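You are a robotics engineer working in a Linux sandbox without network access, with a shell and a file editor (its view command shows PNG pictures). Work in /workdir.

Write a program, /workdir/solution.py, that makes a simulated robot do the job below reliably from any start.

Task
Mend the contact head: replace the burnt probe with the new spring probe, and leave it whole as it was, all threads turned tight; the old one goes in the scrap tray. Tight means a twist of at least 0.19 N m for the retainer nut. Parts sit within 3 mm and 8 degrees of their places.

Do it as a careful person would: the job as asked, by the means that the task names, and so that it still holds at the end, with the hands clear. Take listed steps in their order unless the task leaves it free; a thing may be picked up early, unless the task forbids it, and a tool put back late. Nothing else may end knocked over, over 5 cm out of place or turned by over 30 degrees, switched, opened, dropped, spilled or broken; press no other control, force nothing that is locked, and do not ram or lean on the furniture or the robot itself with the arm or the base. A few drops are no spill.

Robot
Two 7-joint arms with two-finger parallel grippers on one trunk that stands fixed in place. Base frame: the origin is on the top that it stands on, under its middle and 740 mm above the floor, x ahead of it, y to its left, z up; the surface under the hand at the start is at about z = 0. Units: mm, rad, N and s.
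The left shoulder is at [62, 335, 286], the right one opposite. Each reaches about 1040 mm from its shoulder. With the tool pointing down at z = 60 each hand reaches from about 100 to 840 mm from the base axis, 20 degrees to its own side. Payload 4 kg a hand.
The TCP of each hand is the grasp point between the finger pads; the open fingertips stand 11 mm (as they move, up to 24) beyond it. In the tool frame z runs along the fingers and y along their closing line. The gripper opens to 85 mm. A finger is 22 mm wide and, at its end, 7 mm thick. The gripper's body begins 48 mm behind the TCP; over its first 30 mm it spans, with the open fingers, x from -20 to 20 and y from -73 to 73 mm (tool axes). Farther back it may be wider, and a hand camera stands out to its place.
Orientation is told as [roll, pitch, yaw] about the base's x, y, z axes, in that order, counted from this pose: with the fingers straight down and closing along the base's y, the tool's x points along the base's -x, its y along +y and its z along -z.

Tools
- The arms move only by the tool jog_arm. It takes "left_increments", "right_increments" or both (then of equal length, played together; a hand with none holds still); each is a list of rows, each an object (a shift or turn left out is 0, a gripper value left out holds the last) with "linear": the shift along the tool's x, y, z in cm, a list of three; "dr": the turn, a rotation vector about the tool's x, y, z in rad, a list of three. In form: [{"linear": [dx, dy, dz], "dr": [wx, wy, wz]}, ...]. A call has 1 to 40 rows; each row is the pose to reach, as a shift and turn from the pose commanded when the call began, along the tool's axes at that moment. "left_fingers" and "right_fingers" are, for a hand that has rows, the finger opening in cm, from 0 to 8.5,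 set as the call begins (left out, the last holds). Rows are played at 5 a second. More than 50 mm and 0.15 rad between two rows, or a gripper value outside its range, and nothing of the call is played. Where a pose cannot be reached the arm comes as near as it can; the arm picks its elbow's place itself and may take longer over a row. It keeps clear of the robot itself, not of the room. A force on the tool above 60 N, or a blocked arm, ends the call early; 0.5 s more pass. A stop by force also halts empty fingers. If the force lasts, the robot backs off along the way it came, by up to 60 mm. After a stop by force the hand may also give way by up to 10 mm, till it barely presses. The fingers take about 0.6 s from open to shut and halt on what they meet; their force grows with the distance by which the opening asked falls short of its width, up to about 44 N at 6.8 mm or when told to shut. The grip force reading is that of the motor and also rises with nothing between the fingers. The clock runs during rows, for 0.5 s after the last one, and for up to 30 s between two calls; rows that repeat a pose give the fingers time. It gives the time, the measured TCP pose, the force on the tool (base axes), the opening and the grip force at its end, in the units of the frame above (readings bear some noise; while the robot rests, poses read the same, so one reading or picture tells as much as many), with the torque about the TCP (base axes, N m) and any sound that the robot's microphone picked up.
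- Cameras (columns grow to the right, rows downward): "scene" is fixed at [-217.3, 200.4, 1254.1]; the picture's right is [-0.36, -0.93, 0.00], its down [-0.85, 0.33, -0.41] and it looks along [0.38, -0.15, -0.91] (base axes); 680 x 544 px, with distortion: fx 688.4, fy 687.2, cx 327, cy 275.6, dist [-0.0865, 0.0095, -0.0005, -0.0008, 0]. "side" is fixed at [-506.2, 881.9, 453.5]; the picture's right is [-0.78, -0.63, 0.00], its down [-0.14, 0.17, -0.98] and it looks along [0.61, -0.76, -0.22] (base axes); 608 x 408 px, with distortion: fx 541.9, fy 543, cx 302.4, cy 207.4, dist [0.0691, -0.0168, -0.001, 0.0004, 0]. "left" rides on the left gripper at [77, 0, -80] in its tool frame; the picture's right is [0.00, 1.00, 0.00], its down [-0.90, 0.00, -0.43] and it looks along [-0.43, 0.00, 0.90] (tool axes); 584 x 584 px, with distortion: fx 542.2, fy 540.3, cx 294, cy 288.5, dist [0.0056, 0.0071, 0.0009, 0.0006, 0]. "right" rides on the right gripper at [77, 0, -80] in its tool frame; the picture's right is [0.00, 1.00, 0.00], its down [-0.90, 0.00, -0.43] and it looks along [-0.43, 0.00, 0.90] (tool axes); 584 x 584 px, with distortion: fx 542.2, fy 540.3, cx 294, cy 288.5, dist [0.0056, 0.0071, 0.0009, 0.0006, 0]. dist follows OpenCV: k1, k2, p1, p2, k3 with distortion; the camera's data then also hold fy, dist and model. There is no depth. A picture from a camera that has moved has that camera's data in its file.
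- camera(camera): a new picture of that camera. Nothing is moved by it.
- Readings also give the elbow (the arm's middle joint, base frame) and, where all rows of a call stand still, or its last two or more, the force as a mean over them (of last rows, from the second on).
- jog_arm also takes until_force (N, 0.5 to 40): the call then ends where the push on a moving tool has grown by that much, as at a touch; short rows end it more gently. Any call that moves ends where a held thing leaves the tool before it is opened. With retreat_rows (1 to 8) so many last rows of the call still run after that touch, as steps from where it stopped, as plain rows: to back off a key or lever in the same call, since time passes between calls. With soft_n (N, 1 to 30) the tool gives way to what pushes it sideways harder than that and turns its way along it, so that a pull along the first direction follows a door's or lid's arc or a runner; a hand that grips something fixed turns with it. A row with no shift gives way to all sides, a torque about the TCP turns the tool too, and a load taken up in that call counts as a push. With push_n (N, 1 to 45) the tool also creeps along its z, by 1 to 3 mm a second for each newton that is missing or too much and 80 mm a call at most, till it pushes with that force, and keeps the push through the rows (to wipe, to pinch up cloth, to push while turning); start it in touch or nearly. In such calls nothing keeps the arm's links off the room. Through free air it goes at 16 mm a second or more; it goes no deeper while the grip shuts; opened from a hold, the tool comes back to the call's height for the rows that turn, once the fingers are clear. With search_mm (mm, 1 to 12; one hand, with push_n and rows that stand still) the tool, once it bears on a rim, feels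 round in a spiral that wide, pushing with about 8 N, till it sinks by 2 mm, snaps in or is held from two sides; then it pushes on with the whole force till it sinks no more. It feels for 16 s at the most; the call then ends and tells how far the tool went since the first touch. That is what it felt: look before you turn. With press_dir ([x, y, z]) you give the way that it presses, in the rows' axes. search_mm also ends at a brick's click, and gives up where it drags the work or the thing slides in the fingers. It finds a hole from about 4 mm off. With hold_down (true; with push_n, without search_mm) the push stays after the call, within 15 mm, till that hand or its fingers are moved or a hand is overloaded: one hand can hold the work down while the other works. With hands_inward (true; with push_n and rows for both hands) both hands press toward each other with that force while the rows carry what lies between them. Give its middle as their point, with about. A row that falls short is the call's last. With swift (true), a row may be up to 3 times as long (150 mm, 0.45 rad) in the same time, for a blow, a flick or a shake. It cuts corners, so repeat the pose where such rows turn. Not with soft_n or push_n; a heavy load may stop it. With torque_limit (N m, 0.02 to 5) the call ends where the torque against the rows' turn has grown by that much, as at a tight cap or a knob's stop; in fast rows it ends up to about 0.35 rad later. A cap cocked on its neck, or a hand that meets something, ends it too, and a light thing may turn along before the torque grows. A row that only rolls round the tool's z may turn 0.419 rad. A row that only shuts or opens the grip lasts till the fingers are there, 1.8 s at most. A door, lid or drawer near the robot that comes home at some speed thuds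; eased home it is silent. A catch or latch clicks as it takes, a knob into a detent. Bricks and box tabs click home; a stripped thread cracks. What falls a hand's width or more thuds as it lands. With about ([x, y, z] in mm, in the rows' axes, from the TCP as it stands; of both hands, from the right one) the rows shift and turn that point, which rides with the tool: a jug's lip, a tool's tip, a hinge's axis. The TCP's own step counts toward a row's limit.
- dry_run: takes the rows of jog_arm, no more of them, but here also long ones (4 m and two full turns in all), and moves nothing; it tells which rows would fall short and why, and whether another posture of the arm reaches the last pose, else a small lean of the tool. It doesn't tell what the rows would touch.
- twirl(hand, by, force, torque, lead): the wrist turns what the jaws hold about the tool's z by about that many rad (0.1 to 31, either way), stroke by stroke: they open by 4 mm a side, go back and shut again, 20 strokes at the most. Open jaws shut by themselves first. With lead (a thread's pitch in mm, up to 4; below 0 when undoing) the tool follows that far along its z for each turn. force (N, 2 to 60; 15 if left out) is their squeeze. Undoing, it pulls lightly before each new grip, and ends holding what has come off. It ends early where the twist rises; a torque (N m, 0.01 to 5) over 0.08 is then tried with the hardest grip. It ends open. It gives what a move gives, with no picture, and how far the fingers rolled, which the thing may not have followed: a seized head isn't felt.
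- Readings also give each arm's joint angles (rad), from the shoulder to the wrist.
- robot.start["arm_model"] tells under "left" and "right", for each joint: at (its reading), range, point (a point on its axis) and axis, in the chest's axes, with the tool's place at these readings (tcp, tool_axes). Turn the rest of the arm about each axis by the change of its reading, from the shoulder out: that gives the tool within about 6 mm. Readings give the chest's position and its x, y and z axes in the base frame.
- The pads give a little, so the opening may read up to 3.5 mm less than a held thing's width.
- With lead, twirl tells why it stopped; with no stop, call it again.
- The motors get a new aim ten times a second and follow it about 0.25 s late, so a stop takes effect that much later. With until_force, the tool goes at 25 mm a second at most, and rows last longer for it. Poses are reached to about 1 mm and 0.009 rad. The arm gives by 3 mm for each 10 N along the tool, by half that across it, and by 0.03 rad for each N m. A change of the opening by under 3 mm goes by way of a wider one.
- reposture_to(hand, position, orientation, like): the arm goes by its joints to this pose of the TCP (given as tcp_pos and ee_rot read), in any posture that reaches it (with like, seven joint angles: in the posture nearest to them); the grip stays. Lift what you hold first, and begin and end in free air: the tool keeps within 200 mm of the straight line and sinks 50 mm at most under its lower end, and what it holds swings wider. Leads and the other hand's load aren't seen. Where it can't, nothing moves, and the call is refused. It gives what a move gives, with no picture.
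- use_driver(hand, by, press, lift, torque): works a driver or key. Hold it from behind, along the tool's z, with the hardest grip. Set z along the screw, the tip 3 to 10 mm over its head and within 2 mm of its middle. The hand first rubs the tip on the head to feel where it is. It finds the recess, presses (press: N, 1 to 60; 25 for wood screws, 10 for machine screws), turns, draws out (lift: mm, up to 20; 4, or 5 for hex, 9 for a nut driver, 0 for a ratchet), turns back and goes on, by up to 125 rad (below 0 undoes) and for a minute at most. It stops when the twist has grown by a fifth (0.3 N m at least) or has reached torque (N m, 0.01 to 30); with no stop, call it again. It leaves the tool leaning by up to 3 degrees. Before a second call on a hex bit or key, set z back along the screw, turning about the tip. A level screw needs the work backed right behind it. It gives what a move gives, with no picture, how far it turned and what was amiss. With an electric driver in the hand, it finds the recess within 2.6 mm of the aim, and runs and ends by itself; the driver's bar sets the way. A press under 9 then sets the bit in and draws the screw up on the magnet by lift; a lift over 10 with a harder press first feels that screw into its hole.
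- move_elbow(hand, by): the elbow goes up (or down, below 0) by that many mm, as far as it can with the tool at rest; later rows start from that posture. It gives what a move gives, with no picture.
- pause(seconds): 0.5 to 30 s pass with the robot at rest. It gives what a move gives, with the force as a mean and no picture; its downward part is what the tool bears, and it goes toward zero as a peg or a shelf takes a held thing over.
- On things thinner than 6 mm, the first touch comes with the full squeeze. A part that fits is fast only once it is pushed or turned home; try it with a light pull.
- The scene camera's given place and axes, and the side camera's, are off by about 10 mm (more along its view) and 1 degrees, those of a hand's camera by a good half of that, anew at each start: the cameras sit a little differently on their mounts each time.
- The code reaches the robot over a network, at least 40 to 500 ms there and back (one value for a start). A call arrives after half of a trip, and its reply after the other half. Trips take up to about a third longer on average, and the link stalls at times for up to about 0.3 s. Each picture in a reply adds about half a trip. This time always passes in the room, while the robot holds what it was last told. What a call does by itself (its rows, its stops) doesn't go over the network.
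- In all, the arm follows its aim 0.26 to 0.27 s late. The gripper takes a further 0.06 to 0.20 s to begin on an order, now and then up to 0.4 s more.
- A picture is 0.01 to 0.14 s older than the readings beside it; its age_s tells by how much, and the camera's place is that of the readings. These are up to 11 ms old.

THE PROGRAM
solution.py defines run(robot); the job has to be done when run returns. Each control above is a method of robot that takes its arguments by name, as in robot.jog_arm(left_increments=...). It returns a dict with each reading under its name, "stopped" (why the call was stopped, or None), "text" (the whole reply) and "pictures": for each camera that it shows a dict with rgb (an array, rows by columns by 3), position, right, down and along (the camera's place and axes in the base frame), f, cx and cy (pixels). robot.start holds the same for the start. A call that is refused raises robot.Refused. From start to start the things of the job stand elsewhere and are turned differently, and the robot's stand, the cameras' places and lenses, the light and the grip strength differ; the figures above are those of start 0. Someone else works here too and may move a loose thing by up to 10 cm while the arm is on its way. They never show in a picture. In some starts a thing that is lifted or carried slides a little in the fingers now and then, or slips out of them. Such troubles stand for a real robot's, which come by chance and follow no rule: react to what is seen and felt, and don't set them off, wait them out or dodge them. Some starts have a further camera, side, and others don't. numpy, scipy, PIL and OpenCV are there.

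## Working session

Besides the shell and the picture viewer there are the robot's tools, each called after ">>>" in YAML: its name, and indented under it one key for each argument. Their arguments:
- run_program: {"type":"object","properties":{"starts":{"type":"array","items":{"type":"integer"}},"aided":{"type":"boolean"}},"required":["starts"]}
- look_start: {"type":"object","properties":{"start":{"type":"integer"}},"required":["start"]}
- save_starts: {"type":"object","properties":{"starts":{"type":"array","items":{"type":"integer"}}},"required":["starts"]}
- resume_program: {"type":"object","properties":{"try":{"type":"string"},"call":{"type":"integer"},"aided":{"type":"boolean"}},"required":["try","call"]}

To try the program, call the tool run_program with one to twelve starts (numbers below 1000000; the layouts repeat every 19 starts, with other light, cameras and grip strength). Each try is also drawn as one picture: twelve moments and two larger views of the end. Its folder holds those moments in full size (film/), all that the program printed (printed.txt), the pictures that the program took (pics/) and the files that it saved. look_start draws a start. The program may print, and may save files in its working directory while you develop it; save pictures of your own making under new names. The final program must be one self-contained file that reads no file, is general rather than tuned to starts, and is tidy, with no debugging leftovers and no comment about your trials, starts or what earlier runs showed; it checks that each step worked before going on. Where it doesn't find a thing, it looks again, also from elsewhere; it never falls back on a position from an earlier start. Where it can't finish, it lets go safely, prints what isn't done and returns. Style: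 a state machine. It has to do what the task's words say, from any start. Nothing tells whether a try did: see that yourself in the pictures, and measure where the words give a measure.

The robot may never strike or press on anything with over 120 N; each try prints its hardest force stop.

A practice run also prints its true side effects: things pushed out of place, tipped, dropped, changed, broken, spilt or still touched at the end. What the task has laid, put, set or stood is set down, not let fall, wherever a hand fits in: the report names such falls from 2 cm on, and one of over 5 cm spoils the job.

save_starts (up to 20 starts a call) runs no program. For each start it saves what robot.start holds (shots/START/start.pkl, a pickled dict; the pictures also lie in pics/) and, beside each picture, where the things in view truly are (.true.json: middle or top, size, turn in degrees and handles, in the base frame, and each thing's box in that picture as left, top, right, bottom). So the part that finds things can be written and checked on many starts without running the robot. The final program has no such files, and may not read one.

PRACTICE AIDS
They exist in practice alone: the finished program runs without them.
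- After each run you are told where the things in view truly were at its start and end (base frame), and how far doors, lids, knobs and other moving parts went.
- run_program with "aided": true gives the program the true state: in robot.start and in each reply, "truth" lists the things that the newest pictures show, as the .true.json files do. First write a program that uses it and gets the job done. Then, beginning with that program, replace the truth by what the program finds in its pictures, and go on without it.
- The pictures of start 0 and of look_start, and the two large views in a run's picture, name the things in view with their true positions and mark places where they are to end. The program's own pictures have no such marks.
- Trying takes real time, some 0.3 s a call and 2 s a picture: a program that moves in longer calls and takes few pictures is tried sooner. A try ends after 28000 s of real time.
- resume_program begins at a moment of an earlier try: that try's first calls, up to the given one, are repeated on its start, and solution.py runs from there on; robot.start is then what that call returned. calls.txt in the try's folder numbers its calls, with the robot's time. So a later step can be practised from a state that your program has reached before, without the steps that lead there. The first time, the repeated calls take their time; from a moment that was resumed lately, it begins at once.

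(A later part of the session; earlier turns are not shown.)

```bash
cd /workdir; cat src/g_place.py
```

```text
# ---------------------------------------------------------------- the workplace

GOOD_SCORE = {HEAD: 0.6, LEAFLET: 0.6, TRAY: 0.6, BLOCK: 0.7, NEW: 0.5}
WORTH_A_LOOK = {GUARD: 0.3, NUT: 0.25, RETAINER: 0.3, OLD: 0.03, NEW: 0.03}
GOOD_MATCH = {GUARD: 0.3, NUT: 0.35, RETAINER: 0.5, OLD: 0.12, NEW: 0.2}


class Workplace:
    """What is known of the bench, and the moves and looks that build on it."""

    def __init__(self, robot):
        self.robot = robot
        self.arm, self.idle = Arm(robot, 'right'), Arm(robot, 'left')
        self.where = {}          # the pose of each thing that is not in the hand
        self.overviews = []      # views that show which parts of the bench are bare
        self.load = None         # the part in the hand,
        self.grip = None         # its pose in the tool frame
        self.span = None         # and its width between the pads

    # Moving about

    def robot_solids(self):
        return TRUNK + arm_solids(self.arm, True) + arm_solids(self.idle, False)

    def wall(self):
        """The wall behind the leaflet, as a list of solids."""
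        if LEAFLET not in self.where:
            return []
        behind = moved(inverse(self.where[HEAD]) @ self.where[LEAFLET], [0, 220, 0])[1]
        return [(self.where[HEAD] @ frame(y=behind + 500 * np.sign(behind)), np.array([2000, 500, 2000]), 0.0)]

    def solids(self, skip=()):
        return self.robot_solids() + self.wall() + [
            solid for shape, pose in self.where.items() if shape not in skip for solid in shape.solids(pose)]

    def balls(self, opening=None):
        if self.load:
            return np.r_[hand_balls(self.span), load_balls(self.load, self.grip)]
        return hand_balls(self.arm.opening if opening is None else opening)

    def room(self, stances, balls, skip=()):
        """The least gap at each stance; far below zero where it is out of reach."""
        slack = self.arm.links(stances)[2]
        return np.where(slack > 0, clearance(self.arm, stances, balls, self.solids(skip)), 1000 * slack - 500)

    def awkwardness(self, stances):
        """How far each stance is from a relaxed wrist and from the hand's present heading."""
        twist = wrap(stances[..., 3] - self.arm.azimuth(stances))
        return (np.abs(twist) + 0.5 * np.abs(twist + self.arm.roll_sense * self.arm.joints[6])
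                + 4 * np.maximum(0, 0.3 - self.arm.links(stances)[2]))

    def travel(self, goal, opening=None):
        """Go to a stance by a way that clears everything; gives whether there was one."""
        arm, balls, solids = self.arm, self.balls(opening), self.solids() + [BENCH]
        for margin in (14, 4):
            if self.room(goal, balls) <= margin:
                continue
            for ways in arm.routes(goal):
                ways = ways[arm.can_follow(ways)]
                clear = ways[clearance(arm, ways, balls, solids).min(1) > margin]
                if len(clear):
                    way = clear[0]
                    arm.follow([[stance_of(arm.aim), way[0]], way[:CROSSING], way[CROSSING:]],
                               25 if self.load else 40, opening=opening)
                    arm.keep_elbow_up()
                    return True
            height = OVER_ALL + max(0.0, (balls[:, 2] + balls[:, 3]).max() - 35)
            over = raised(goal, max(0.0, height - goal[2]))
            if self.room(np.linspace(over, goal, 12), balls).min() > margin:
                arm.rise(height)
                if not arm.reposture(tool_poses(over), arm.posture(over)):
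                    return False
                arm.line(goal, opening=opening)
                return True
        return False

    def travel_to_one(self, stances, opening=None):
        """Go to the first of these stances that can be got to; gives its index."""
        for index, stance in enumerate(stances[:6]):
            if self.travel(stance, opening):
                return index
        raise Trouble('there is no clear way for the hand')

    # Looking

    def viewpoints(self, target, distance, headings, tilt):
        """Stances from which the camera has the target in the middle of its picture."""
        stances = np.array([[0, 0, 0, heading, tilt] for heading in headings], float)
        cameras = tool_poses(stances) @ self.arm.mount
        stances[:, :3] = target - cameras[:, :3, 2] * distance - cameras[:, :3, 3]
        return stances

    def look_from(self, stances):
        """A view from the first of these stances that has room; None if none has."""
        opening = None if self.load else WIDE_OPEN
        for stance in stances[self.room(stances, self.balls(opening)) > 15][:3]:
            if self.travel(stance, opening):
                return self.arm.look()
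        return None

    def overview(self, target):
        """A view of a place on the bench from high over it."""
        headings = self.arm.azimuth(target) + np.array([0, 0.5, -0.5, 1, -1, 1.5, -1.5, 2, -2])
        stances = np.concatenate([self.viewpoints(np.r_[target[:2], 0], 440, headings, tilt)
                                  for tilt in (0.44, 0.2, 0.0, 0.7)])
        view = self.look_from(stances[stances[:, 2] > OVER_ALL - 20])
        self.overviews += [view] if view else []
        return view

    def look_round(self, target, distance):
        """Views of a place from four sides."""
        views = []
        for side in (-1.95, -0.65, 0.65, 1.95):
            headings = self.arm.azimuth(target) + side + np.array([0, 0.35, -0.35])
            views.append(self.look_from(np.concatenate([self.viewpoints(target, distance + more, headings, tilt)
                                                        for tilt, more in ((-0.15, 0), (0.1, 0), (0.44, 40))])))
        return [view for view in views if view]

    def sweep(self, start):
        """Overviews of the whole bench, the nearest to a point first, each with the place that it looks at."""
        places = np.r_[[start * [1, 1, 0]], lattice(range(-20, 901, 230), range(-750, 501, 250), [0])]
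        places = places[gaps(places, self.wall()) > 0]
        for place in places[np.argsort(length(places - start))]:
            view = self.overview(place)
            if view:
                yield view, place

    def others(self, shape):
        return [piece for other, pose in self.where.items() if other is not shape for piece in other.at(pose)]

    def spot(self, shape, views, centre, radius):
        """Note where a shape stands upright on the bench in these views; gives whether it does."""
        hiding = self.others(shape)
        yaws = [0.0] if shape.round else np.arange(0, np.pi, 0.1)
        pose, score = search(views, plain_marks(shape), centre, radius, 2.5 if shape.round else 5, yaws, hiding)
        if score < GOOD_SCORE[shape]:
            return False
        pose, share = refine(shape, pose, views, hiding)
        if share > 0.35:
            self.where[shape] = pose
        return share > 0.35

    def find_tray(self):
        start = self.where.get(TRAY, self.where[HEAD])[:3, 3]
        if not any(self.spot(TRAY, [view], place, 280) for view, place in self.sweep(start)):
            raise Trouble('the scrap tray is not to be seen', weight=8)

    def sighting(self, part, views, centre, radius, ruled_out=()):
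        """What these views say about a part within a radius of a place."""
        alike = [moved(pose, lattice(*np.transpose([-half - rounding, half + rounding])))
                 for pose, half, rounding in self.robot_solids()]
        alike += [moved(self.where[shape], piece) for shape, pieces in LOOKALIKES[part].items()
                  if shape in self.where for piece in pieces]
        return Sighting(part, views, centre, radius, [*alike, *ruled_out], self.others(part))

    def confirm(self, part):
        """Check from where the hand is that an upright part stands where it should, and correct its pose."""
        view, pose = self.arm.look(), self.where[part]
        if part is GUARD:
            sighting = self.sighting(part, [view], pose[:3, 3], 130)
            fit = sighting.improve(pose[None], 6)[0]
            there = sighting.match(fit) > -0.3 and length(fit[:2, 3] - pose[:2, 3]) < 10
        else:
            eye = view.camera[:2, 3]
            hiding = [piece for piece in self.others(part) if part is NUT or piece[:, 2].max() > 30
                      and length(piece[:, :2].mean(0) - eye) < length(pose[:2, 3] - eye)]
            fit, share = refine(part, pose, [view], hiding)
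            there = share > 0.5
            self.where[part] = fit if there else pose
        if not there:
            raise Trouble(f'the {part.name} is not where it should be')

    def hints(self, part, last, ruled_out):
        """Places at which a part that was last known at a point may be, each with a radius and the views of it."""
        head, radius = self.where[HEAD][:3, 3], part.size.max() / 2 + 55
        for index, (view, place) in enumerate(self.sweep(last)):
            for _ in range(2):
                sighting = self.sighting(part, [view], place, 330, ruled_out)
                pose = max(sighting.at_rest(), key=lambda found: found[1])[0]
                if sighting.match(pose) < WORTH_A_LOOK[part]:
                    break
                middle = moved(pose, part.middle)
                yield middle, radius, [view] + self.look_round(middle, 330 if radius > 100 else 250)
                ruled_out.append(drum(radius - 50, 0, part.size[2], *middle[:2]))
            if index == 0 and length(last[:2] - head[:2]) < 180:
                yield head, 130, [view] + self.look_round(head + [0, 0, 50], 300)

    def locate(self, part, seats):
        """Find a part wherever and however it lies; it may also be at one of the seats."""
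        last, ruled_out = self.where.pop(part), []
        try:
            for centre, radius, views in self.hints(part, moved(last, part.middle), ruled_out):
                sighting = self.sighting(part, views, centre, radius)
                pose = sighting.best_pose(seats, self.solids())
                if sighting.match(pose) > GOOD_MATCH[part]:
                    last = part.likeness(pose, last)
                    return
            raise Trouble(f'the {part.name} is not to be seen', weight=8)
        finally:
            self.where[part] = last

    def bare(self, points):
        """Whether some overview shows bare bench at each of these points."""
        return np.max([sample(cv2.blur(view.colour('bench'), (5, 5)) * view.open_to_view(), view.project(points))
                       for view in self.overviews], axis=0) > 0.6

    def line_of_sight(self, stances, target, skip):
        """How far other things keep from the hand camera's line through a target down to the bench."""
        eyes = (tool_poses(stances) @ self.arm.mount)[..., :3, 3]
        ground = eyes + (target - eyes) * (eyes[..., 2] / (eyes[..., 2] - np.asarray(target)[..., 2]))[..., None]
        return gaps(np.linspace(eyes, ground, 16), self.solids(skip)).min(0)
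```

```bash
cd /workdir; cat src/h_hand.py src/i_keep.py
```

```text
# ---------------------------------------------------------------- handling parts

HOVER = 70.0     # the height over a grasp from which a part is looked at
SLIDE = 9.0      # how far a part may have slid down in the fingers
PITCH = 1.25     # of the nut's thread


def upright_grasps(part, pose, count, tilt=0.0):
    """So many stances, spread evenly round an upright part, that put the pads on it."""
    stances = np.array([[*pose[:3, 3], yaw_of(pose) + turn, tilt] for turn in np.arange(count) * 2 * np.pi / count])
    stances[:, 2] += part.tips + 11 * abs(np.sin(tilt)) + 6 * np.cos(tilt)
    stances[:, :3] -= (finger_tip(part.width) - 6) * tool_poses(stances)[:, :3, 2]
    return stances


class Handler(Workplace):
    """Picks parts up, carries them and sets them down, and checks each of these."""

    def __init__(self, robot):
        super().__init__(robot)
        self.on_head = set()
        self.socket = 0.0        # where along the head the burnt probe sits
        self.shunned = []        # places on the bench that have proved unfit for a part
        self.fumbles = 0         # troubles since the fingers last got hold of a part

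    def seat(self, part, turn=0.0):
        return self.where[HEAD] @ frame(self.socket if part in (OLD, NEW) else 0, 0, SEATS[part], turn)

    def mount(self, part, top=None):
        """Note that a part sits on the head, with its top at its proper height or at this one."""
        self.where[part] = self.seat(part)
        if top:
            self.where[part][2, 3] = top - part.size[2]
        self.on_head.add(part)

    def head_top(self):
        return max(piece[:, 2].max() for shape in (HEAD, *self.on_head) for piece in shape.at(self.where[shape]))

    def feel_top(self, pose, point):
        """The height at which the shut fingers meet something near a point of a part; lower than it if they don't."""
        tip = finger_tip(0)
        stances = np.array([[*moved(pose, point) + [0, 0, tip], yaw_of(pose) + turn * np.pi / 2, 0] for turn in range(4)])
        stances = stances[np.argsort(self.awkwardness(stances))]
        stance = stances[self.travel_to_one(raised(stances, HOVER), 0)]
        self.arm.feel_for(stance[2], 12)
        height = self.arm.stance[2] - tip
        self.arm.line(raised(stance, HOVER), 15)
        return height

    def feel_guard_on_head(self):
        """The heights felt over the two ends of the guard's seat."""
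        return np.array([self.feel_top(self.seat(GUARD), [x, 0, GUARD.size[2]]) for x in (-50, 50)])

    # Taking

    def grasps(self, part, tilt=0.0):
        """The stances with room that put the pads on an upright part, the easiest first."""
        pose, mounted = self.where[part], part in self.on_head
        stances = upright_grasps(part, pose, 24 if part is NUT or part.round and not mounted else 2, tilt)
        skip = [HEAD, *self.on_head] if mounted else [part]
        room = self.room(np.linspace(stances, raised(stances, HOVER), 4), hand_balls(part.opening), skip).min(0)
        sight = self.line_of_sight(raised(stances, HOVER), moved(pose, part.middle), skip)
        cost = self.awkwardness(stances) + 0.4 * np.maximum(0, 15 - room) + 0.15 * np.maximum(0, 15 - sight)
        if not part.round:
            cost += 2 * self.awkwardness(stance_of(self.seat(part) @ inverse(pose) @ tool_poses(stances)))
        return stances[ranked(cost, room > 2)]

    def take(self, part, tilt=0.0):
        """Take an upright part off the head or the bench."""
        stances = self.grasps(part, tilt)
        stance = stances[self.travel_to_one(raised(stances, HOVER), part.opening)]
        if part not in self.on_head:
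            before = self.where[part]
            self.confirm(part)
            stance[:2] += self.where[part][:2, 3] - before[:2, 3]
            stance[3] += 0 if part.round else wrap(yaw_of(self.where[part]) - yaw_of(before))
        self.reach_down(part, stance)
        if part is NUT and part in self.on_head:
            self.unscrew()
        self.close_on(part)
        self.draw_out()

    def reach_down(self, part, stance):
        """Bring the open fingers from over a part down round it."""
        self.arm.line(raised(stance, HOVER), 5)
        self.arm.trim(raised(stance, HOVER))
        if self.arm.feel_down(stance[2], 6, 5):
            raise Trouble(f'the fingers met something over the {part.name}')
        self.arm.trim(stance)

    def unscrew(self):
        """Turn the nut between the fingers till it is off its thread."""
        arm, pose = self.arm, self.where[NUT]
        gripped = arm.stance[2] - pose[2, 3]
        for _ in range(6):
            arm.twirl(by=-31, force=25, lead=-PITCH)
            pose[2, 3] = arm.stance[2] - gripped
            if arm.width < NUT.width + 3:
                return
        raise Trouble('the nut does not come off its thread')

    def close_on(self, part):
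        self.arm.fingers(0)
        grip, axis = part.pinched(inverse(self.arm.pose) @ self.where[part])
        if abs(self.arm.width - part.size[axis]) > 3.5:
            raise Trouble(f'the fingers did not close on the {part.name}')
        self.load, self.grip, self.span, self.fumbles = part, grip, part.size[axis], 0
        self.on_head.discard(part)
        del self.where[part]

    def load_pose(self):
        return self.arm.pose @ self.grip

    def holding(self):
        return self.arm.width > self.span - 4

    def check_hold(self):
        if not self.holding():
            raise Trouble(f'the {self.load.name} has left the fingers')

    def draw_out(self):
        """Lift the load straight up, clear of the head if it is at the head; let it be if it sticks."""
        part, corners = self.load, moved(self.load_pose(), self.load.corners)
        at_head = gaps(moved(self.load_pose(), part.filling) * [1, 1, 0], HEAD.solids(self.where[HEAD])).min() < 5
        rise = max(6.0, (self.head_top() + 4 if at_head else 16) - corners[:, 2].min())
        if self.arm.lift(rise, 4, until_force=20):
            self.release(8)
            raise Trouble(f'the {part.name} does not come free')
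        self.arm.lift(14, 10)
        self.check_hold()

    # Setting down

    def holds_for(self, poses):
        """The stances that bring the load to these poses."""
        return stance_of(poses @ inverse(self.grip))

    def bring_over(self, poses, height):
        """Carry the load to this height over the first of these poses that can be got to; gives that pose."""
        pose = poses[self.travel_to_one(raised(self.holds_for(poses), height))]
        self.check_hold()
        return pose

    def release(self, by):
        part, self.load = self.load, None
        self.where[part] = self.load_pose()
        self.arm.fingers(min(WIDE_OPEN, self.span + by))

    def let_go(self):
        """Open the fingers on a load that rests, and leave it upward."""
        self.release(FINGER_PLAY)
        self.arm.lift(HOVER, 15)

    def set_down(self, pose):
        """Lower the load from over a pose on a level surface till it rests there, and leave it."""
        part, stance = self.load, self.holds_for(pose)
        touched = self.arm.feel_for(stance[2], 25)
        self.check_hold()
        early = self.arm.stance[2] - stance[2]
        if not touched or early > SLIDE:
            self.shunned.append(pose[:3, 3])
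            self.grip = inverse(self.arm.pose) @ frame(z=-np.clip(early, -20, 20)) @ self.load_pose()
            raise Trouble(f'the {part.name} did not come to rest where it should')
        reached = self.load_pose()
        self.let_go()
        self.where[part] = frame(yaw=yaw_of(reached @ inverse(pose))) @ pose
        self.where[part][:2, 3] = reached[:2, 3]

    def parking_places(self, rest):
        """Poses like this one on bare bench near the head where the load is in nothing's way, the best first."""
        part, head = self.load, self.where[HEAD]
        ticks = np.arange(-396, 397, 18)
        places = moved(head, lattice(ticks, ticks, [0]))
        for place in self.shunned:
            places = places[length(places[:, :2] - place[:2]) > 50]
        turns = [frame(yaw=self.arm.stance[3] - self.holds_for(rest)[3] + yaw) @ rest for yaw in np.arange(8) * np.pi / 4]
        poses = np.tile(turns, (len(places), 1, 1))
        poses[:, :3, 3] += np.repeat(places, len(turns), axis=0)
        ring = np.r_[outer_points(part.at(rest), 12), inner_points(part.at(rest)) * [1, 1, 0]]
        stances, rings = self.holds_for(poses), carried(poses @ inverse(rest), ring)
        apart = gaps(rings, TRUNK + [solid for shape, pose in self.where.items() for solid in shape.solids(pose)]).min(-1)
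        if NEW in self.where and NEW not in self.on_head:
            apart = np.minimum(apart, gaps(rings, NEW.solids(self.where[NEW])).min(-1) - 30)
        cost = length(poses[:, :2, 3] - head[:2, 3]) + 25 * self.awkwardness(stances) + 4 * np.maximum(0, 45 - apart)

        best = ranked(cost, (apart > 12) & (self.arm.links(stances)[2] > 0))[:3000]
        poses, stances, bare = poses[best], stances[best], self.bare(rings[best]).all(-1)
        room = self.room(np.linspace(stances, raised(stances, HOVER), 3), hand_balls(self.span + FINGER_PLAY)).min(0)
        sight = self.line_of_sight(raised(stances, HOVER), poses[:, :3, 3] * [1, 1, 0], ())
        return poses[ranked(cost[best] + 4 * (np.maximum(0, 40 - room) + np.maximum(0, 30 - sight)), bare & (room > 16))]

    def put_on_head(self, turns, rest):
        """Lower the load onto the head, turned by one of these angles; its underside has to sink to the height rest."""
        arm, part = self.arm, self.load
        seats = np.array([self.seat(part, turn) for turn in turns])
        seats[:, 2, 3] = rest
        cost = self.awkwardness(self.holds_for(seats)) + (0 if part.round else 10 * np.asarray(turns))
        over = self.head_top() + 8 - rest
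        stance = self.holds_for(self.bring_over(seats[np.argsort(cost)], over + 10))
        arm.line(raised(stance, over), 5)
        arm.trim(raised(stance, over))
        arm.snapped = False
        for attempt in range(4):
            if attempt:
                arm.play([arm.aim] * 3, push_n=8, search_mm=4)
            touched = arm.feel_down(stance[2] - 6, 5)
            self.check_hold()
            if not touched:
                break
            if part is not GUARD and arm.stance[2] < stance[2] + SLIDE:
                return
            if part is GUARD and (arm.snapped or arm.stance[2] < stance[2] + 4.5):
                arm.feel_down(stance[2] - 10, 20, 1)
                return
        raise Trouble(f'the {part.name} does not go into its place')


# ---------------------------------------------------------------- retrieving parts that have fallen or moved

def landings(part, grips, span):
    """A part's rests, the nearest to upright first, and for each grip and rest the gap that stays under the hand."""
    rests = np.array([part.turned(rest, spin) for rest in part.rests for spin in (0, np.pi)])
    tools = rests @ inverse(grips)[..., None, :, :]
    return rests, np.where(np.abs(stance_of(tools)[..., 4]) < 0.92, bench_gap(tools, span), -999)


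class Retriever(Handler):
    """Finds a part that is not where it should be and stands it up again, in several turns if need be."""

    def __init__(self, robot):
        super().__init__(robot)
        self.random = np.random.default_rng(0)

    def find(self, part):
        """Find out where and how a part lies, and whether it sits on the head."""
        seat = self.seat(part)
        self.on_head.discard(part)
        if part is GUARD and length(moved(self.where[part], part.middle)[:2] - seat[:2, 3]) < 90:
            last = self.where.pop(part)
            try:
                tops = self.feel_guard_on_head()
            finally:
                self.where[part] = last
            if np.all(np.abs(tops - SEATS[part] - part.size[2] - 3) < 6):
                return self.mount(part, tops.mean())
        self.locate(part, {GUARD: [], NUT: [seat, seat @ frame(z=NUT_ON_STUD - SEATS[NUT])]}.get(part, [seat]))
        pose = self.where[part]
        offset = inverse(seat) @ pose
        if length(offset[:2, 3]) < 4 and abs(offset[2, 3]) < 12 and offset[2, 2] > 0.98:
            self.mount(part, self.feel_top(seat, [0, 0, 28]) if part is NUT else None)
        elif part is GUARD and abs(pose[2, 2]) > 0.98 and self.on_bench(part):
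            pose = part.likeness(pose, np.eye(4))
            open_on_top = self.feel_top(pose, [0, 0, part.size[2]]) < part.size[2] - 6
            self.where[part] = part.turned(pose, roll=np.pi * open_on_top)

    def on_bench(self, part):
        return moved(self.where[part], part.corners)[:, 2].min() < 2.5

    def in_tray(self, part):
        middle = moved(inverse(self.where[TRAY]) @ self.where[part], part.middle)
        return bool(np.all(np.abs(middle) < [57, 42, 32]))

    def stands_free(self, part):
        """Whether a part stands upright on the bench with room to grasp it; if so, its pose is set level."""
        pose = self.where[part]
        if pose[2, 2] < 0.99 or not self.on_bench(part):
            return False
        self.where[part] = frame(*moved(pose, part.middle)[:2], 0, yaw_of(pose))
        return len(self.grasps(part)) > 0

    def pinches_at(self, part, pose, heading):
        """Random pinches at one heading that clear the bench: their stances, their costs and the part's width in them.

        The cost tells above all how far from upright the part can then be set down.
        """
        count, level = 1200, tool_poses([*moved(pose, part.middle), heading, 0])
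        grip, axis = part.pinched(inverse(level) @ pose)
        squared, span = level @ grip, part.size[axis]
        holds, tip = moved(squared, part.holds[axis]), finger_tip(span)
        stances = np.c_[self.random.choice(holds, count), np.full(count, heading), self.random.uniform(-0.9, 1.15, count)]
        pads = self.random.uniform([-9, 0, tip - 28], [9, 0, tip], (count, 3))
        stances[:, :3] -= np.einsum('nij,nj->ni', tool_poses(stances)[:, :3, :3], pads)
        stances[:, 2] += np.maximum(0, 1.8 - tip_height(tool_poses(stances), span))
        tools = tool_poses(stances)

        x, _, z = np.moveaxis(carried(inverse(tools), holds), -1, 0)
        contact = np.clip(np.minimum.reduce([11 - np.abs(x), tip - z, z - tip + 36]), 0, 4).sum(1)
        x, _, z = np.moveaxis(carried(inverse(tools), moved(squared, part.filling)), -1, 0)
        in_palm = ((np.abs(x) < 20) & (z < tip - 40)).any(1)
        gap = landings(part, inverse(tools) @ squared, span)[1]
        rank = (gap > 1.5).argmax(1)
        gap = gap[np.arange(count), rank]
        cost = 100 * (rank // 2) + 30 / np.sqrt(1 + contact) + np.maximum(0, 5 - gap)
        best = ranked(cost, (contact > 4) & ~in_palm & (gap > 1.5) & (bench_gap(tools, span) > 1.5))
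        return stances[best], cost[best], span

    def pinches(self, part, pose):
        """The like for each heading from which a part at this pose can be pinched."""
        if part.round and abs(pose[2, 2]) > 0.95:
            headings = np.arange(16) * np.pi / 8
        else:
            headings = [np.arctan2(pose[0, axis], -pose[1, axis]) + turn
                        for axis in (1, 2) if abs(pose[2, axis]) < 0.45 for turn in (0, np.pi)]
        return [self.pinches_at(part, pose, heading) for heading in headings]

    def best_pinches(self, part):
        """The stances, the best first, and the opening of the best set of pinches that have room where a part lies."""
        pose, choice = self.where[part], (np.inf, [], 0)
        for (stances, cost, span), play in itertools.product(self.pinches(part, pose), (FINGER_PLAY, 10)):
            opening, cost = min(WIDE_OPEN, span + play), cost + self.awkwardness(stances) + 0.3 * (FINGER_PLAY - play)
            ways = np.linspace(stances, raised(stances, HOVER), 5)
            room = np.minimum(self.room(ways, hand_balls(opening), [part]).min(0), self.room(stances, hand_balls(span), [part]))
            own = clearance(self.arm, ways, hand_balls(opening), part.solids(pose)).min(0)
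            cost += 0.5 * np.maximum(0, 12 - room)
            best = ranked(cost, (room > 1.5) & (own > 0))
            if len(best) and cost[best[0]] < choice[0]:
                choice = cost[best[0]], stances[best], opening
        return choice[1:]

    def sequels(self, part, rest):
        """Some of the stances that would bring a part on from a rest."""
        if rest[2, 2] > 0.99:
            return upright_grasps(part, rest, 12 if part.round else 2)
        stances, cost = (np.concatenate(column) for column in list(zip(*self.pinches(part, rest)))[:2])
        return self.random.choice(stances[cost < cost.min() + 15], 24)

    def put_aside(self):
        """Set the load down on free bench as near to upright as the grip allows, with room for taking it again."""
        part = self.load
        rests, gap = landings(part, self.grip, self.span)
        for rest in rests[gap >= min(0.0, gap.max())]:
            places = self.parking_places(rest)
            if len(places):
                stances = stance_of((places @ inverse(rest))[:, None] @ tool_poses(self.sequels(part, rest)))
                room = self.room(np.array([stances, raised(stances, HOVER)]), hand_balls(part.opening)).min(0)
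                fit = np.minimum(((room > 14) & (self.arm.links(stances)[2] > 0.1)).mean(1), 0.2)
                return self.set_down(self.bring_over(places[np.argsort(-fit, kind='stable')], 50))
        raise Trouble(f'there is no bare place for the {part.name}')

    def tumble(self, part):
        """Pinch a part as it lies and put it aside; gives whether there was a pinch for it."""
        stances, opening = self.best_pinches(part)
        if len(stances):
            self.shunned.append(moved(self.where[part], part.middle))
            self.reach_down(part, stances[self.travel_to_one(raised(stances, HOVER), opening)])
            self.close_on(part)
            self.draw_out()
            self.put_aside()
        return len(stances) > 0

    def nudge(self, part):
        """Push a part toward open bench with the shut fingers."""
        count, balls, filling = 1500, hand_balls(0), moved(self.where[part], part.filling)
        angles, headings = self.random.uniform(0, 2 * np.pi, (2, count))
        ways = np.c_[np.cos(angles), np.sin(angles), np.zeros((count, 3))]
        points = self.random.choice(filling, count) + self.random.uniform([-5, -5, -12], [5, 5, -4], (count, 3))
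        touches = np.c_[points[:, :2], np.maximum(points[:, 2], 2) + finger_tip(0), headings, np.zeros(count)]
        starts, ends = touches - ways * self.random.uniform(15, 60, (count, 1)), touches + ways * 25
        room = np.minimum(self.room(np.linspace(starts, raised(starts, HOVER), 5), balls).min(0) - 3,
                          self.room(np.linspace(starts, ends, 8), balls, [part]).min(0))
        solids = self.solids([part])
        freedom = sum(np.minimum(gaps(filling[::3] + ways[:, None, :3] * shift, solids).min(1), 30) for shift in (8, 20, 40))
        cost = 3 * self.awkwardness(starts) + 0.2 * length(ends - starts) - freedom
        best = ranked(cost, room > 2)
        index = best[self.travel_to_one(raised(starts[best], HOVER), 0)]
        self.reach_down(part, starts[index])
        self.arm.line(ends[index], 4, until_force=8)
        self.arm.lift(HOVER, 10)

    def free_hand(self):
        """End up with an empty hand over everything."""
        arm = self.arm
        arm.settle()
        arm.aim = tool_poses(arm.stance)
        if self.load and self.holding():
            self.draw_out()
            self.put_aside()
        else:
            if self.load:
                self.where[self.load], self.load = self.load_pose(), None
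            arm.fingers(min(WIDE_OPEN, arm.width + 8))
        arm.rise(220)

    def retrieve(self, part):
        """Find a part and get it to where it can be taken, unless it is the burnt probe and lies in the tray."""
        stubborn = self.fumbles % 3 == 0 and self.fumbles > 0
        for _ in range(8):
            self.find(part)
            if part in self.on_head or part is OLD and self.in_tray(part) or self.stands_free(part) and not stubborn:
                return
            if stubborn or not self.tumble(part):
                self.nudge(part)
            stubborn = False
            self.arm.rise(220)
        raise Trouble(f'the {part.name} cannot be stood up', weight=4)
```

```bash
cd /workdir; cat src/j_job.py; cat dev/hook.py dev/drop.py dev/two.py dev/lg.sh dev/sub.py
```

```text
# ---------------------------------------------------------------- the job

TIGHT = 0.19     # N m
PATIENCE = 20    # the weight of troubles after which the job is given up

# The states in their order, each with the part that it handles.
STEPS = {'find_head': None, 'ready_arms': None, 'survey': None, 'calibrate_camera': None, 'find_tray_and_spare': None,
         'remove_guard': GUARD, 'remove_nut': NUT, 'remove_retainer': RETAINER, 'find_burnt_probe': None,
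         'scrap_burnt_probe': OLD, 'fit_new_probe': NEW, 'fit_retainer': RETAINER, 'fit_nut': NUT,
         'tighten_nut': NUT, 'fit_guard': GUARD, 'withdraw': None}


class Job(Retriever):
    """The state machine. Each state does one step, checks it and names the next state.

    A trouble in any state leads to recover, and from there back to that state.
    """

    def __init__(self, robot):
        super().__init__(robot)
        self.interrupted = None

    def run(self):
        state, patience = self.find_head, PATIENCE
        while state:
            try:
                state = state()
            except (Trouble, self.robot.Refused) as trouble:
                print(f'Trouble: {trouble}.')
                self.interrupted = self.interrupted if state == self.recover else state
                self.fumbles += 1
                patience -= getattr(trouble, 'weight', 1)
                state = self.recover if patience > 0 else self.give_up

    def recover(self):
        self.free_hand()
        part = STEPS[self.interrupted.__name__]
        if part:
            self.retrieve(part)
        return self.interrupted

    def give_up(self):
        def leave_it_below():
            if self.load:
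                self.arm.feel_down(0, 4, 3)
                self.let_go()
            self.arm.rise()

        for way_out in (self.free_hand, leave_it_below):
            try:
                way_out()
            except (Trouble, self.robot.Refused) as trouble:
                print(f'Trouble: {trouble}.')
        names = list(STEPS)
        print('Not done:', ', '.join(names[names.index(self.interrupted.__name__):]).replace('_', ' '))

    # Getting to know the bench

    def first_views(self):
        """Batches of views for finding the head: those at hand, one past the raised arms, then of the whole bench."""
        arms = {arm.side: arm for arm in (self.arm, self.idle)}
        if not self.interrupted:
            yield [View(picture, arms.get(name)) for name, picture in self.robot.start['pictures'].items() if name != 'side']
        for arm in arms.values():
            arm.park()
        yield [View(self.robot.camera(camera='scene')['pictures']['scene'])]
        self.arm.ready()
        for view, _ in self.sweep(self.arm.home[:3]):
            yield [view]

    def find_head(self):
        self.where = {}
        for views in self.first_views():
            pose, score = max((search([view], head_marks(), (400, 0), 640, 5, np.arange(0, np.pi, 0.1)) for view in views),
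                              key=lambda found: found[1])
            if score > GOOD_SCORE[HEAD]:
                self.place_head(pose)
                return self.ready_arms
        raise Trouble('the contact head is not to be seen', weight=10)

    def place_head(self, pose):
        """Note the pose of the whole head with all that sits on it."""
        self.where[HEAD] = pose
        for probe, socket in zip(SEATED, SOCKETS):
            self.where[probe] = pose @ frame(socket, 0, SEATS[OLD])
        self.on_head = set(SEATED)
        for part in (RETAINER, NUT, GUARD):
            self.mount(part)

    def find_leaflet(self):
        views = self.overviews
        pose, score = search(views, leaflet_marks(), self.where[HEAD][:2, 3], 420, 10, np.arange(0, 2 * np.pi, 0.07))
        if score > GOOD_SCORE[LEAFLET]:
            self.where[LEAFLET] = refine(LEAFLET, pose, views, (), (30, 30, 0.1), (24, 10, 4))[0]

    def ready_arms(self):
        self.idle.park()
        self.arm.ready()
        return self.survey

    def survey(self):
        rough = self.where[HEAD]
        self.overviews = []
        for along in (0, -220, 220):
            self.overview(moved(rough, [along, 0, 0]))
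        if not self.overviews:
            raise Trouble('the hand cannot get over the contact head', weight=5)
        head, score = search(self.overviews, head_marks(), rough[:2, 3], 100, 3, np.arange(0, np.pi, 0.04))
        if score < GOOD_SCORE[HEAD]:
            if self.interrupted:
                raise Trouble('the contact head is not where it seemed to be', weight=5)
            self.interrupted = self.survey
            return self.find_head
        self.place_head(head)
        self.find_leaflet()
        return self.calibrate_camera

    def calibrate_camera(self):
        head, views = self.where[HEAD], []
        azimuth = self.arm.azimuth(head[:3, 3])
        twists = sorted(wrap(yaw_of(head) + (np.arange(8) + 0.4 * self.fumbles) * np.pi / 4 - azimuth))
        for index, twist in enumerate(twists):
            kinds = [(0.44, 290, 10), (0.0, 215, 30)][::1 if index % 2 else -1] + [(0.2, 290, 10), (-0.3, 240, 30)]
            views.append(self.look_from(np.concatenate([
                self.viewpoints(moved(head, [0, 0, z]), distance, [azimuth + twist], tilt) for tilt, distance, z in kinds])))
        views = [view for view in views if view]
        head, share = calibrate(self.arm, head, self.overviews + views)
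        if len(views) < 3 or share < 0.7:
            raise Trouble('the head does not look as it should', weight=3)
        self.place_head(head)
        self.overviews += views
        self.find_leaflet()
        return self.find_tray_and_spare

    def find_tray_and_spare(self):
        centre = self.where[HEAD][:2, 3]
        if not self.spot(TRAY, self.overviews, centre, 420):
            self.find_tray()
        self.spot(BLOCK, self.overviews, centre, 420)
        if not self.spot(NEW, self.overviews, centre, 420):
            self.where[NEW] = self.where[HEAD]
            self.locate(NEW, [])
        return self.remove_guard

    # Opening the head

    def remove(self, part):
        if part in self.on_head:
            self.take(part)
            self.put_aside()
            self.confirm(part)

    def remove_guard(self):
        self.remove(GUARD)
        return self.remove_nut

    def remove_nut(self):
        self.remove(NUT)
        return self.remove_retainer

    def remove_retainer(self):
        self.remove(RETAINER)
        return self.find_burnt_probe

    def brass_at_sockets(self):
        """How much brass shows at each socket of the open head, from one side after another."""
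        head = self.where[HEAD]
        headings = yaw_of(head) + np.pi / 2 + np.array([0, np.pi, 0.5, np.pi + 0.5, -0.5, np.pi - 0.5])
        stances = self.viewpoints(moved(head, [0, 0, 60]), 190, headings, 0.0)
        for stance in stances[np.argsort(self.awkwardness(stances) + [0, 0, 1, 1, 1, 1])]:
            view = self.look_from(stance[None])
            if view:
                brass, shown = view.colour('brass'), view.open_to_view()
                masks = [view.cover([moved(head, drum(5, 48, 62, x))]) * shown for x in SOCKETS]
                yield np.array([(brass * mask).sum() / max(mask.sum(), 1) for mask in masks])

    def find_burnt_probe(self):
        for brass in self.brass_at_sockets():
            if brass.min() < 0.4 * np.sort(brass)[1]:
                self.socket, burnt = SOCKETS[brass.argmin()], SEATED[brass.argmin()]
                self.on_head.remove(burnt)
                del self.where[burnt]
                self.mount(OLD)
                return self.scrap_burnt_probe
        raise Trouble('no probe stands out as burnt', weight=8)

    def tray_places(self, grip):
        """Poses in the tray that the burnt probe can be stood at in this grip, the best first."""
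        tray = self.where[TRAY]
        poses = np.array([tray @ frame(x, y, TRAY.FLOOR, turn) for x in (0, -15, 15, -30, 30) for y in (0, -12, 12)
                          for turn in np.arange(24) * np.pi / 12])
        stances = stance_of(poses @ inverse(grip))
        room = self.room(np.linspace(stances, raised(stances, HOVER), 3), hand_balls(OLD.opening)).min(0)
        cost = length(poses[:, :2, 3] - tray[:2, 3]) / 10 + self.awkwardness(stances) + 0.5 * np.maximum(0, 14 - room)
        return poses[ranked(cost, room > 6)]

    def tilt_for_tray(self):
        """The least tilt of the hand with which it can both take the burnt probe and stand it in the tray."""
        for tilt in (0.0, 0.2, -0.2, 0.35, -0.35, 0.5, -0.5):
            for stance in self.grasps(OLD, tilt)[:1]:
                if len(self.tray_places(inverse(tool_poses(stance)) @ self.where[OLD])) >= 12:
                    return tilt
        raise Trouble('the scrap tray is out of reach', weight=4)

    def scrap_burnt_probe(self):
        self.find_tray()
        if self.in_tray(OLD):
            return self.fit_new_probe
        self.take(OLD, self.tilt_for_tray())
        self.set_down(self.bring_over(self.tray_places(self.grip), 50))
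        self.confirm(OLD)
        return self.scrap_burnt_probe

    # Closing the head

    def fit(self, part):
        """Take a part, put it into its seat and leave it there."""
        self.take(part)
        self.put_on_head((0, np.pi), SEATS[part])
        self.let_go()
        self.mount(part)

    def fit_new_probe(self):
        self.fit(NEW)
        index = SOCKETS.index(self.socket)
        if not any(brass[index] > 0.6 * np.median(brass) for brass in self.brass_at_sockets()):
            raise Trouble('the new probe is not in its socket')
        return self.fit_retainer

    def fit_retainer(self):
        self.fit(RETAINER)
        seat = self.where[RETAINER]
        pose, share = refine(RETAINER, seat, [self.arm.look()])
        if share < 0.5 or length(pose[:2, 3] - seat[:2, 3]) > 3:
            raise Trouble('the retainer is not in its seat')
        return self.fit_nut

    def fit_nut(self):
        self.take(NUT)
        self.put_on_head(np.arange(12) * np.pi / 6, NUT_ON_STUD)
        return self.tighten_nut

    def nut_resists(self):
        """Whether the nut between the fingers stands a twist that is well over tight."""
        arm = self.arm
        arm.fingers(0)
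        stopped = arm.play([arm.aim @ frame(yaw=0.01 * row) for row in range(1, 31)], torque_limit=1.3 * TIGHT)
        twist = abs(arm.moment[2])
        arm.fingers(NUT.width + 10)
        return 'torque' in stopped or twist > 1.1 * TIGHT

    def tighten_nut(self):
        if self.load is not NUT:
            return self.fit_nut
        self.load = None
        self.mount(NUT)
        if not any('stopped' in self.arm.twirl(by=31, force=15, lead=PITCH, torque=1.6 * TIGHT) and self.nut_resists()
                   for _ in range(6)):
            raise Trouble('the nut does not get tight')
        self.arm.lift(HOVER, 15)
        if abs(self.feel_top(self.seat(NUT), [0, 0, NUT.size[2]]) - SEATS[NUT] - NUT.size[2]) > 1.8:
            raise Trouble('the nut is not down on the retainer')
        return self.fit_guard

    def fit_guard(self):
        self.fit(GUARD)
        if np.abs(self.feel_guard_on_head() - SEATS[GUARD] - GUARD.size[2]).max() > 1.8:
            raise Trouble('the guard is not down in its seat')
        return self.withdraw

    def withdraw(self):
        self.arm.rise()


def run(robot):
    Job(robot).run()


# ---- development hook
import pickle, time, traceback, functools
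np.set_printoptions(precision=2, suppress=True, linewidth=220)
_log=open('log.txt','w'); _S=dict(t=0,job=None,truth=None,n=0,pics=[],troubles=[],share=0,score=0,seen={})
def L(*a): print('%6.1f'%_S['t'],*a,file=_log,flush=True)
_print=print
def print(*a,**k):
    if 'file' in k: return _print(*a,**k)
    L('PRINT',_S.get('state'),*a); _print('%d %s'%(_S['t'],_S.get('state')),' '.join(map(str,a)).replace('Trouble: ','').replace('the right arm was stopped: stopped in ','').replace('; the commanded pose is now the measured one','')[:110])
_NAMES={'guard':'probe guard','nut':'retainer nut','retainer':'probe retainer','burnt probe':'burnt probe','new probe':'spring probe','scrap tray':'scrap tray','spares block':'spares block'}
def _true(shape,truth=None):
    truth=truth or _S['truth']
    if not truth or shape.name not in _NAMES: return None
    c=[t for t in truth if t['name']==_NAMES[shape.name] and 'foot_top_z' in t]
    if shape is NEW:
        j=_S['job']; h=inverse(j.where[HEAD]); k=[]
        for t in c:
            p=moved(h,t['centre'])
            if abs(p[1])<2 and abs(t['foot_top_z'][0]-32)<2 and any(abs(p[0]-x)<2 and x!=j.socket for x in SOCKETS): continue
            k.append(t)
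        c=k
    return c[0] if c else None
def _ts(t): return None if t is None else (t['centre'],t['yaw'],t['tilt'],t['foot_top_z'])
def _inhand(r):
    j=_S['job']
    if not j.load or not r.get('truth'): return ''
    t=_true(j.load,r['truth'])
    if not t: return ''
    h=j.arm.side; R=Rotation.from_euler('xyz',r[h+'_ee_rot']).as_matrix()@READING_AXES
    return 'IN%s tilt %s'%(np.round(R.T@(np.array(t['centre'])-r[h+'_tcp_pos'])-moved(j.grip,j.load.middle),1),t['tilt'])
class _R:
    def __init__(s,r): s.r=r; s.start=r.start; s.Refused=r.Refused; _S['truth']=r.start.get('truth')
    def __getattr__(s,name):
        def f(**kw):
            _S['n']+=1
            try: r=getattr(s.r,name)(**kw)
            except s.r.Refused as e: L('REFUSED',name,str(e)[:300]); raise
            if 'time' in r: _S['t']=r['time']
            if name=='camera': _S['truth']=r.get('truth'); _S['pic']=r['pictures'][kw['camera']]
            else:
                h=_S['job'].arm.side
                extra=[l[:120] for l in r['text'].split('\n') if l and not l.startswith(('left_','right_','chest','time','left joints','right joints'))]
                opts={k.replace(h+'_','').replace('increments','n'):(np.round(v,2).item() if isinstance(v,float) else v if 'incre' not in k else len(v)) for k,v in kw.items() if k not in('like','orientation','position')}
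                a=Rotation.from_euler('xyz',r[h+'_ee_rot']).as_matrix()@READING_AXES
                if name!='pause' or extra or abs(r[h+'_moment'][2])>0.1: L('   #%d'%_S['n'],name,opts,r[h+'_tcp_pos'],np.array([np.arctan2(a[0,1],-a[1,1]),np.arctan2(a[2,0],-a[2,2])]),_inhand(r),'w',r[h+'_width'],'F',r[h+'_force'],'Mz',r[h+'_moment'][2],'q',np.array(r[h+'_joint angles'])[[1,2,6]],extra or '')
            return r
        return f
_look=Arm.look
def look(self):
    v=_look(self); j=_S['job']
    _S['pics'].append(dict(n=_S['n'],picture={k:x for k,x in _S['pic'].items() if k!='rgb'},tool=self.pose.copy(),width=self.width,side=self.side,mount=self.mount.copy(),truth=_S['truth'],state=_S.get('state'),
        where={k.name:p.copy() for k,p in j.where.items()},load=j.load and j.load.name,grip=j.grip))
    for t in _S['truth'] or []:
        if 'tilt' in t: _S['seen'][t['name']]=t
    v.n=_S['n']; L('  look #%d'%_S['n'],self.stance); return v
Arm.look=look
def _wrap(cls,name,after,before=None):
    f=getattr(cls,name)
    @functools.wraps(f)
    def g(self,*a,**k):
        if before: before(self,*a,**k)
        r='RAISED'
        try: r=f(self,*a,**k); return r
        finally: after(self,r,*a,**k)
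    setattr(cls,name,g)
def _ps(p): return None if p is None else np.r_[p[:3,3],np.degrees(yaw_of(p))]
def _pp(part,p): return None if p is None else (moved(p,part.middle).round(1).tolist(),round(np.degrees(yaw_of(p))),round(np.degrees(np.arccos(np.clip(p[2,2],-1,1)))))
_wrap(Workplace,'confirm',lambda s,r,part:L('  confirm',part.name,r or 'ok',_pp(part,s.where[part]),'share %.2f'%_S['share'],'TRUE',_ts(_true(part))))
_wrap(Workplace,'spot',lambda s,r,shape,*a,**k:L('  spot',shape.name,r,_ps(s.where.get(shape)),'score %.2f share %.2f'%(_S['score'],_S['share']),'TRUE',_ts(_true(shape))))
_wrap(Workplace,'travel',lambda s,r,goal,*a,**k:r or L('  NO WAY',goal))
_wrap(Workplace,'locate',lambda s,r,part,*a:L('  LOCATE',part.name,r or 'ok',_pp(part,s.where[part]),'TRUE',_ts(_true(part))))
_wrap(Handler,'feel_top',lambda s,r,*a:L('  feel_top',r))
_wrap(Sighting,'match',lambda s,r,pose:(_S.update(share=r),L('  match',s.part.name,len(s.views),_pp(s.part,pose),r if isinstance(r,str) else round(r,2))))
_wrap(Retriever,'tumble',lambda s,r,part:L('  TUMBLED',r,_pp(part,s.where.get(part))),lambda s,part:(L('  TUMBLE',part.name),_S.update(tumbles=_S.get('tumbles',0)+1)))
_wrap(Retriever,'nudge',lambda s,r,part:L('  NUDGED',r),lambda s,part:(L('  NUDGE',part.name),_S.update(nudges=_S.get('nudges',0)+1)))
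_wrap(Retriever,'best_pinches',lambda s,r,part:L('  pinches',r if isinstance(r,str) else (len(r[0]),r[0][:1],r[1])))
_bs=Job.brass_at_sockets
def _brass(self):
    for b in _bs(self): L('  brass',b); yield b
Job.brass_at_sockets=_brass
_search,_align,_cal=search,align,calibrate
def search(*a,**k):
    r=_search(*a,**k); _S['score']=r[1]; _S['share']=0
    if len(a[1])>2: L('  search',_ps(r[0]),'%.2f'%r[1])
    return r
def align(*a,**k):
    r=_align(*a,**k); _S['share']=r[1]; return r
def calibrate(arm,head,views):
    r=_cal(arm,head,views); L('  calibrate',len(views),_ps(r[0]),'share %.2f'%r[1],arm.mount[:3,3],'TRUE',_ts(_true(RETAINER))); return r
def _state(name):
    f=getattr(Job,name)
    @functools.wraps(f)
    def g(self):
        _S['state']=name; L('STATE',name,'(share %.2f)'%_S['share'])
        return f(self)
    setattr(Job,name,g)
for _n in [*STEPS,'recover','give_up']: _state(_n)
def run(robot):
    r=_R(robot); j=Job(r); _S['job']=j
    try: j.run()
    except Exception as e:
        L(traceback.format_exc()); print('EXC',repr(e)[:200])
    pickle.dump(_S['pics'],open('pics.pkl','wb'))
    _print('end',_S['state'],_S['t'],_S['n'],'tumbles',_S.get('tumbles',0),'nudges',_S.get('nudges',0),'cpu %d'%time.process_time())

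# ---- deliberate drops (practice only)
_rng=np.random.default_rng()
_RANGES={'remove_guard':(50,260),'remove_nut':(15,220),'remove_retainer':(15,220),'scrap_burnt_probe':(30,260),'fit_new_probe':(30,260),'fit_retainer':(30,280),'fit_nut':(30,280),'fit_guard':(40,300)}
_S['plan']={str(k):_rng.uniform(*_RANGES[k]) for k in _rng.choice(list(_RANGES),_DROPS,replace=False)}
_play=Arm.play
def _dropping_play(self,poses,opening=None,**stops):
    j=_S['job']; st=_S.get('state')
    if st not in _S['plan'] or not j.load or 'search_mm' in stops: return _play(self,poses,opening,**stops)
    way=np.cumsum(length(np.diff([self.aim[:3,3]]+[p[:3,3] for p in poses],axis=0)))
    if way[-1]<_S['plan'][st]:
        _S['plan'][st]-=way[-1]; return _play(self,poses,opening,**stops)
    k=int(np.searchsorted(way,_S['plan'].pop(st)))
    r=k and _play(self,poses[:k],opening,**stops)
    if r: return r
    L('  DROP',j.load.name,'at',self.pose[:3,3])
    _play(self,poses[k:k+2],min(85,self.width+(30 if self.width<50 else 14)))
    self.aim=self.pose.copy(); j.where[j.load],j.load=j.load_pose(),None
    raise Trouble('dropped on purpose')
Arm.play=_dropping_play
_DROPS=2
#!/bin/bash
# lg.sh run t0 t1 [k]   k: key lines only
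f=$(ls /workdir/runs/$1/log.txt)
awk -v a=$2 -v b=$3 '$1>=a && $1<=b' $f | { if [ -n "$4" ]; then grep -v "   #\|look #"; else cat; fi; } | sed -E "s/the force on the tool changed by as much as was asked[^']*/T/; s/; the commanded pose[^']*//; s/ \(right hand\)//; s/jog_arm //; s/'hand': 'right',? ?//; s/right hand out of reach, approached as far as the arm can/OOR/; s/ +/ /g; s/'//g; s/until_force/uf/; s/ Mz -?0.0[0-9]?//; s/ F \[-?[01]\.[0-9], -?[01]\.[0-9], -?[01]\.[0-9]\]//" | cut -c1-230
def sub(f,a,b):
    f='/workdir/'+f; s=open(f).read(); assert s.count(a)==1,(f,a,s.count(a)); open(f,'w').write(s.replace(a,b))
def between(f,a,b,new):
    f='/workdir/'+f; s=open(f).read(); i=s.index(a); j=s.index(b,i) if b else len(s); open(f,'w').write(s[:i]+new+s[j:])
```

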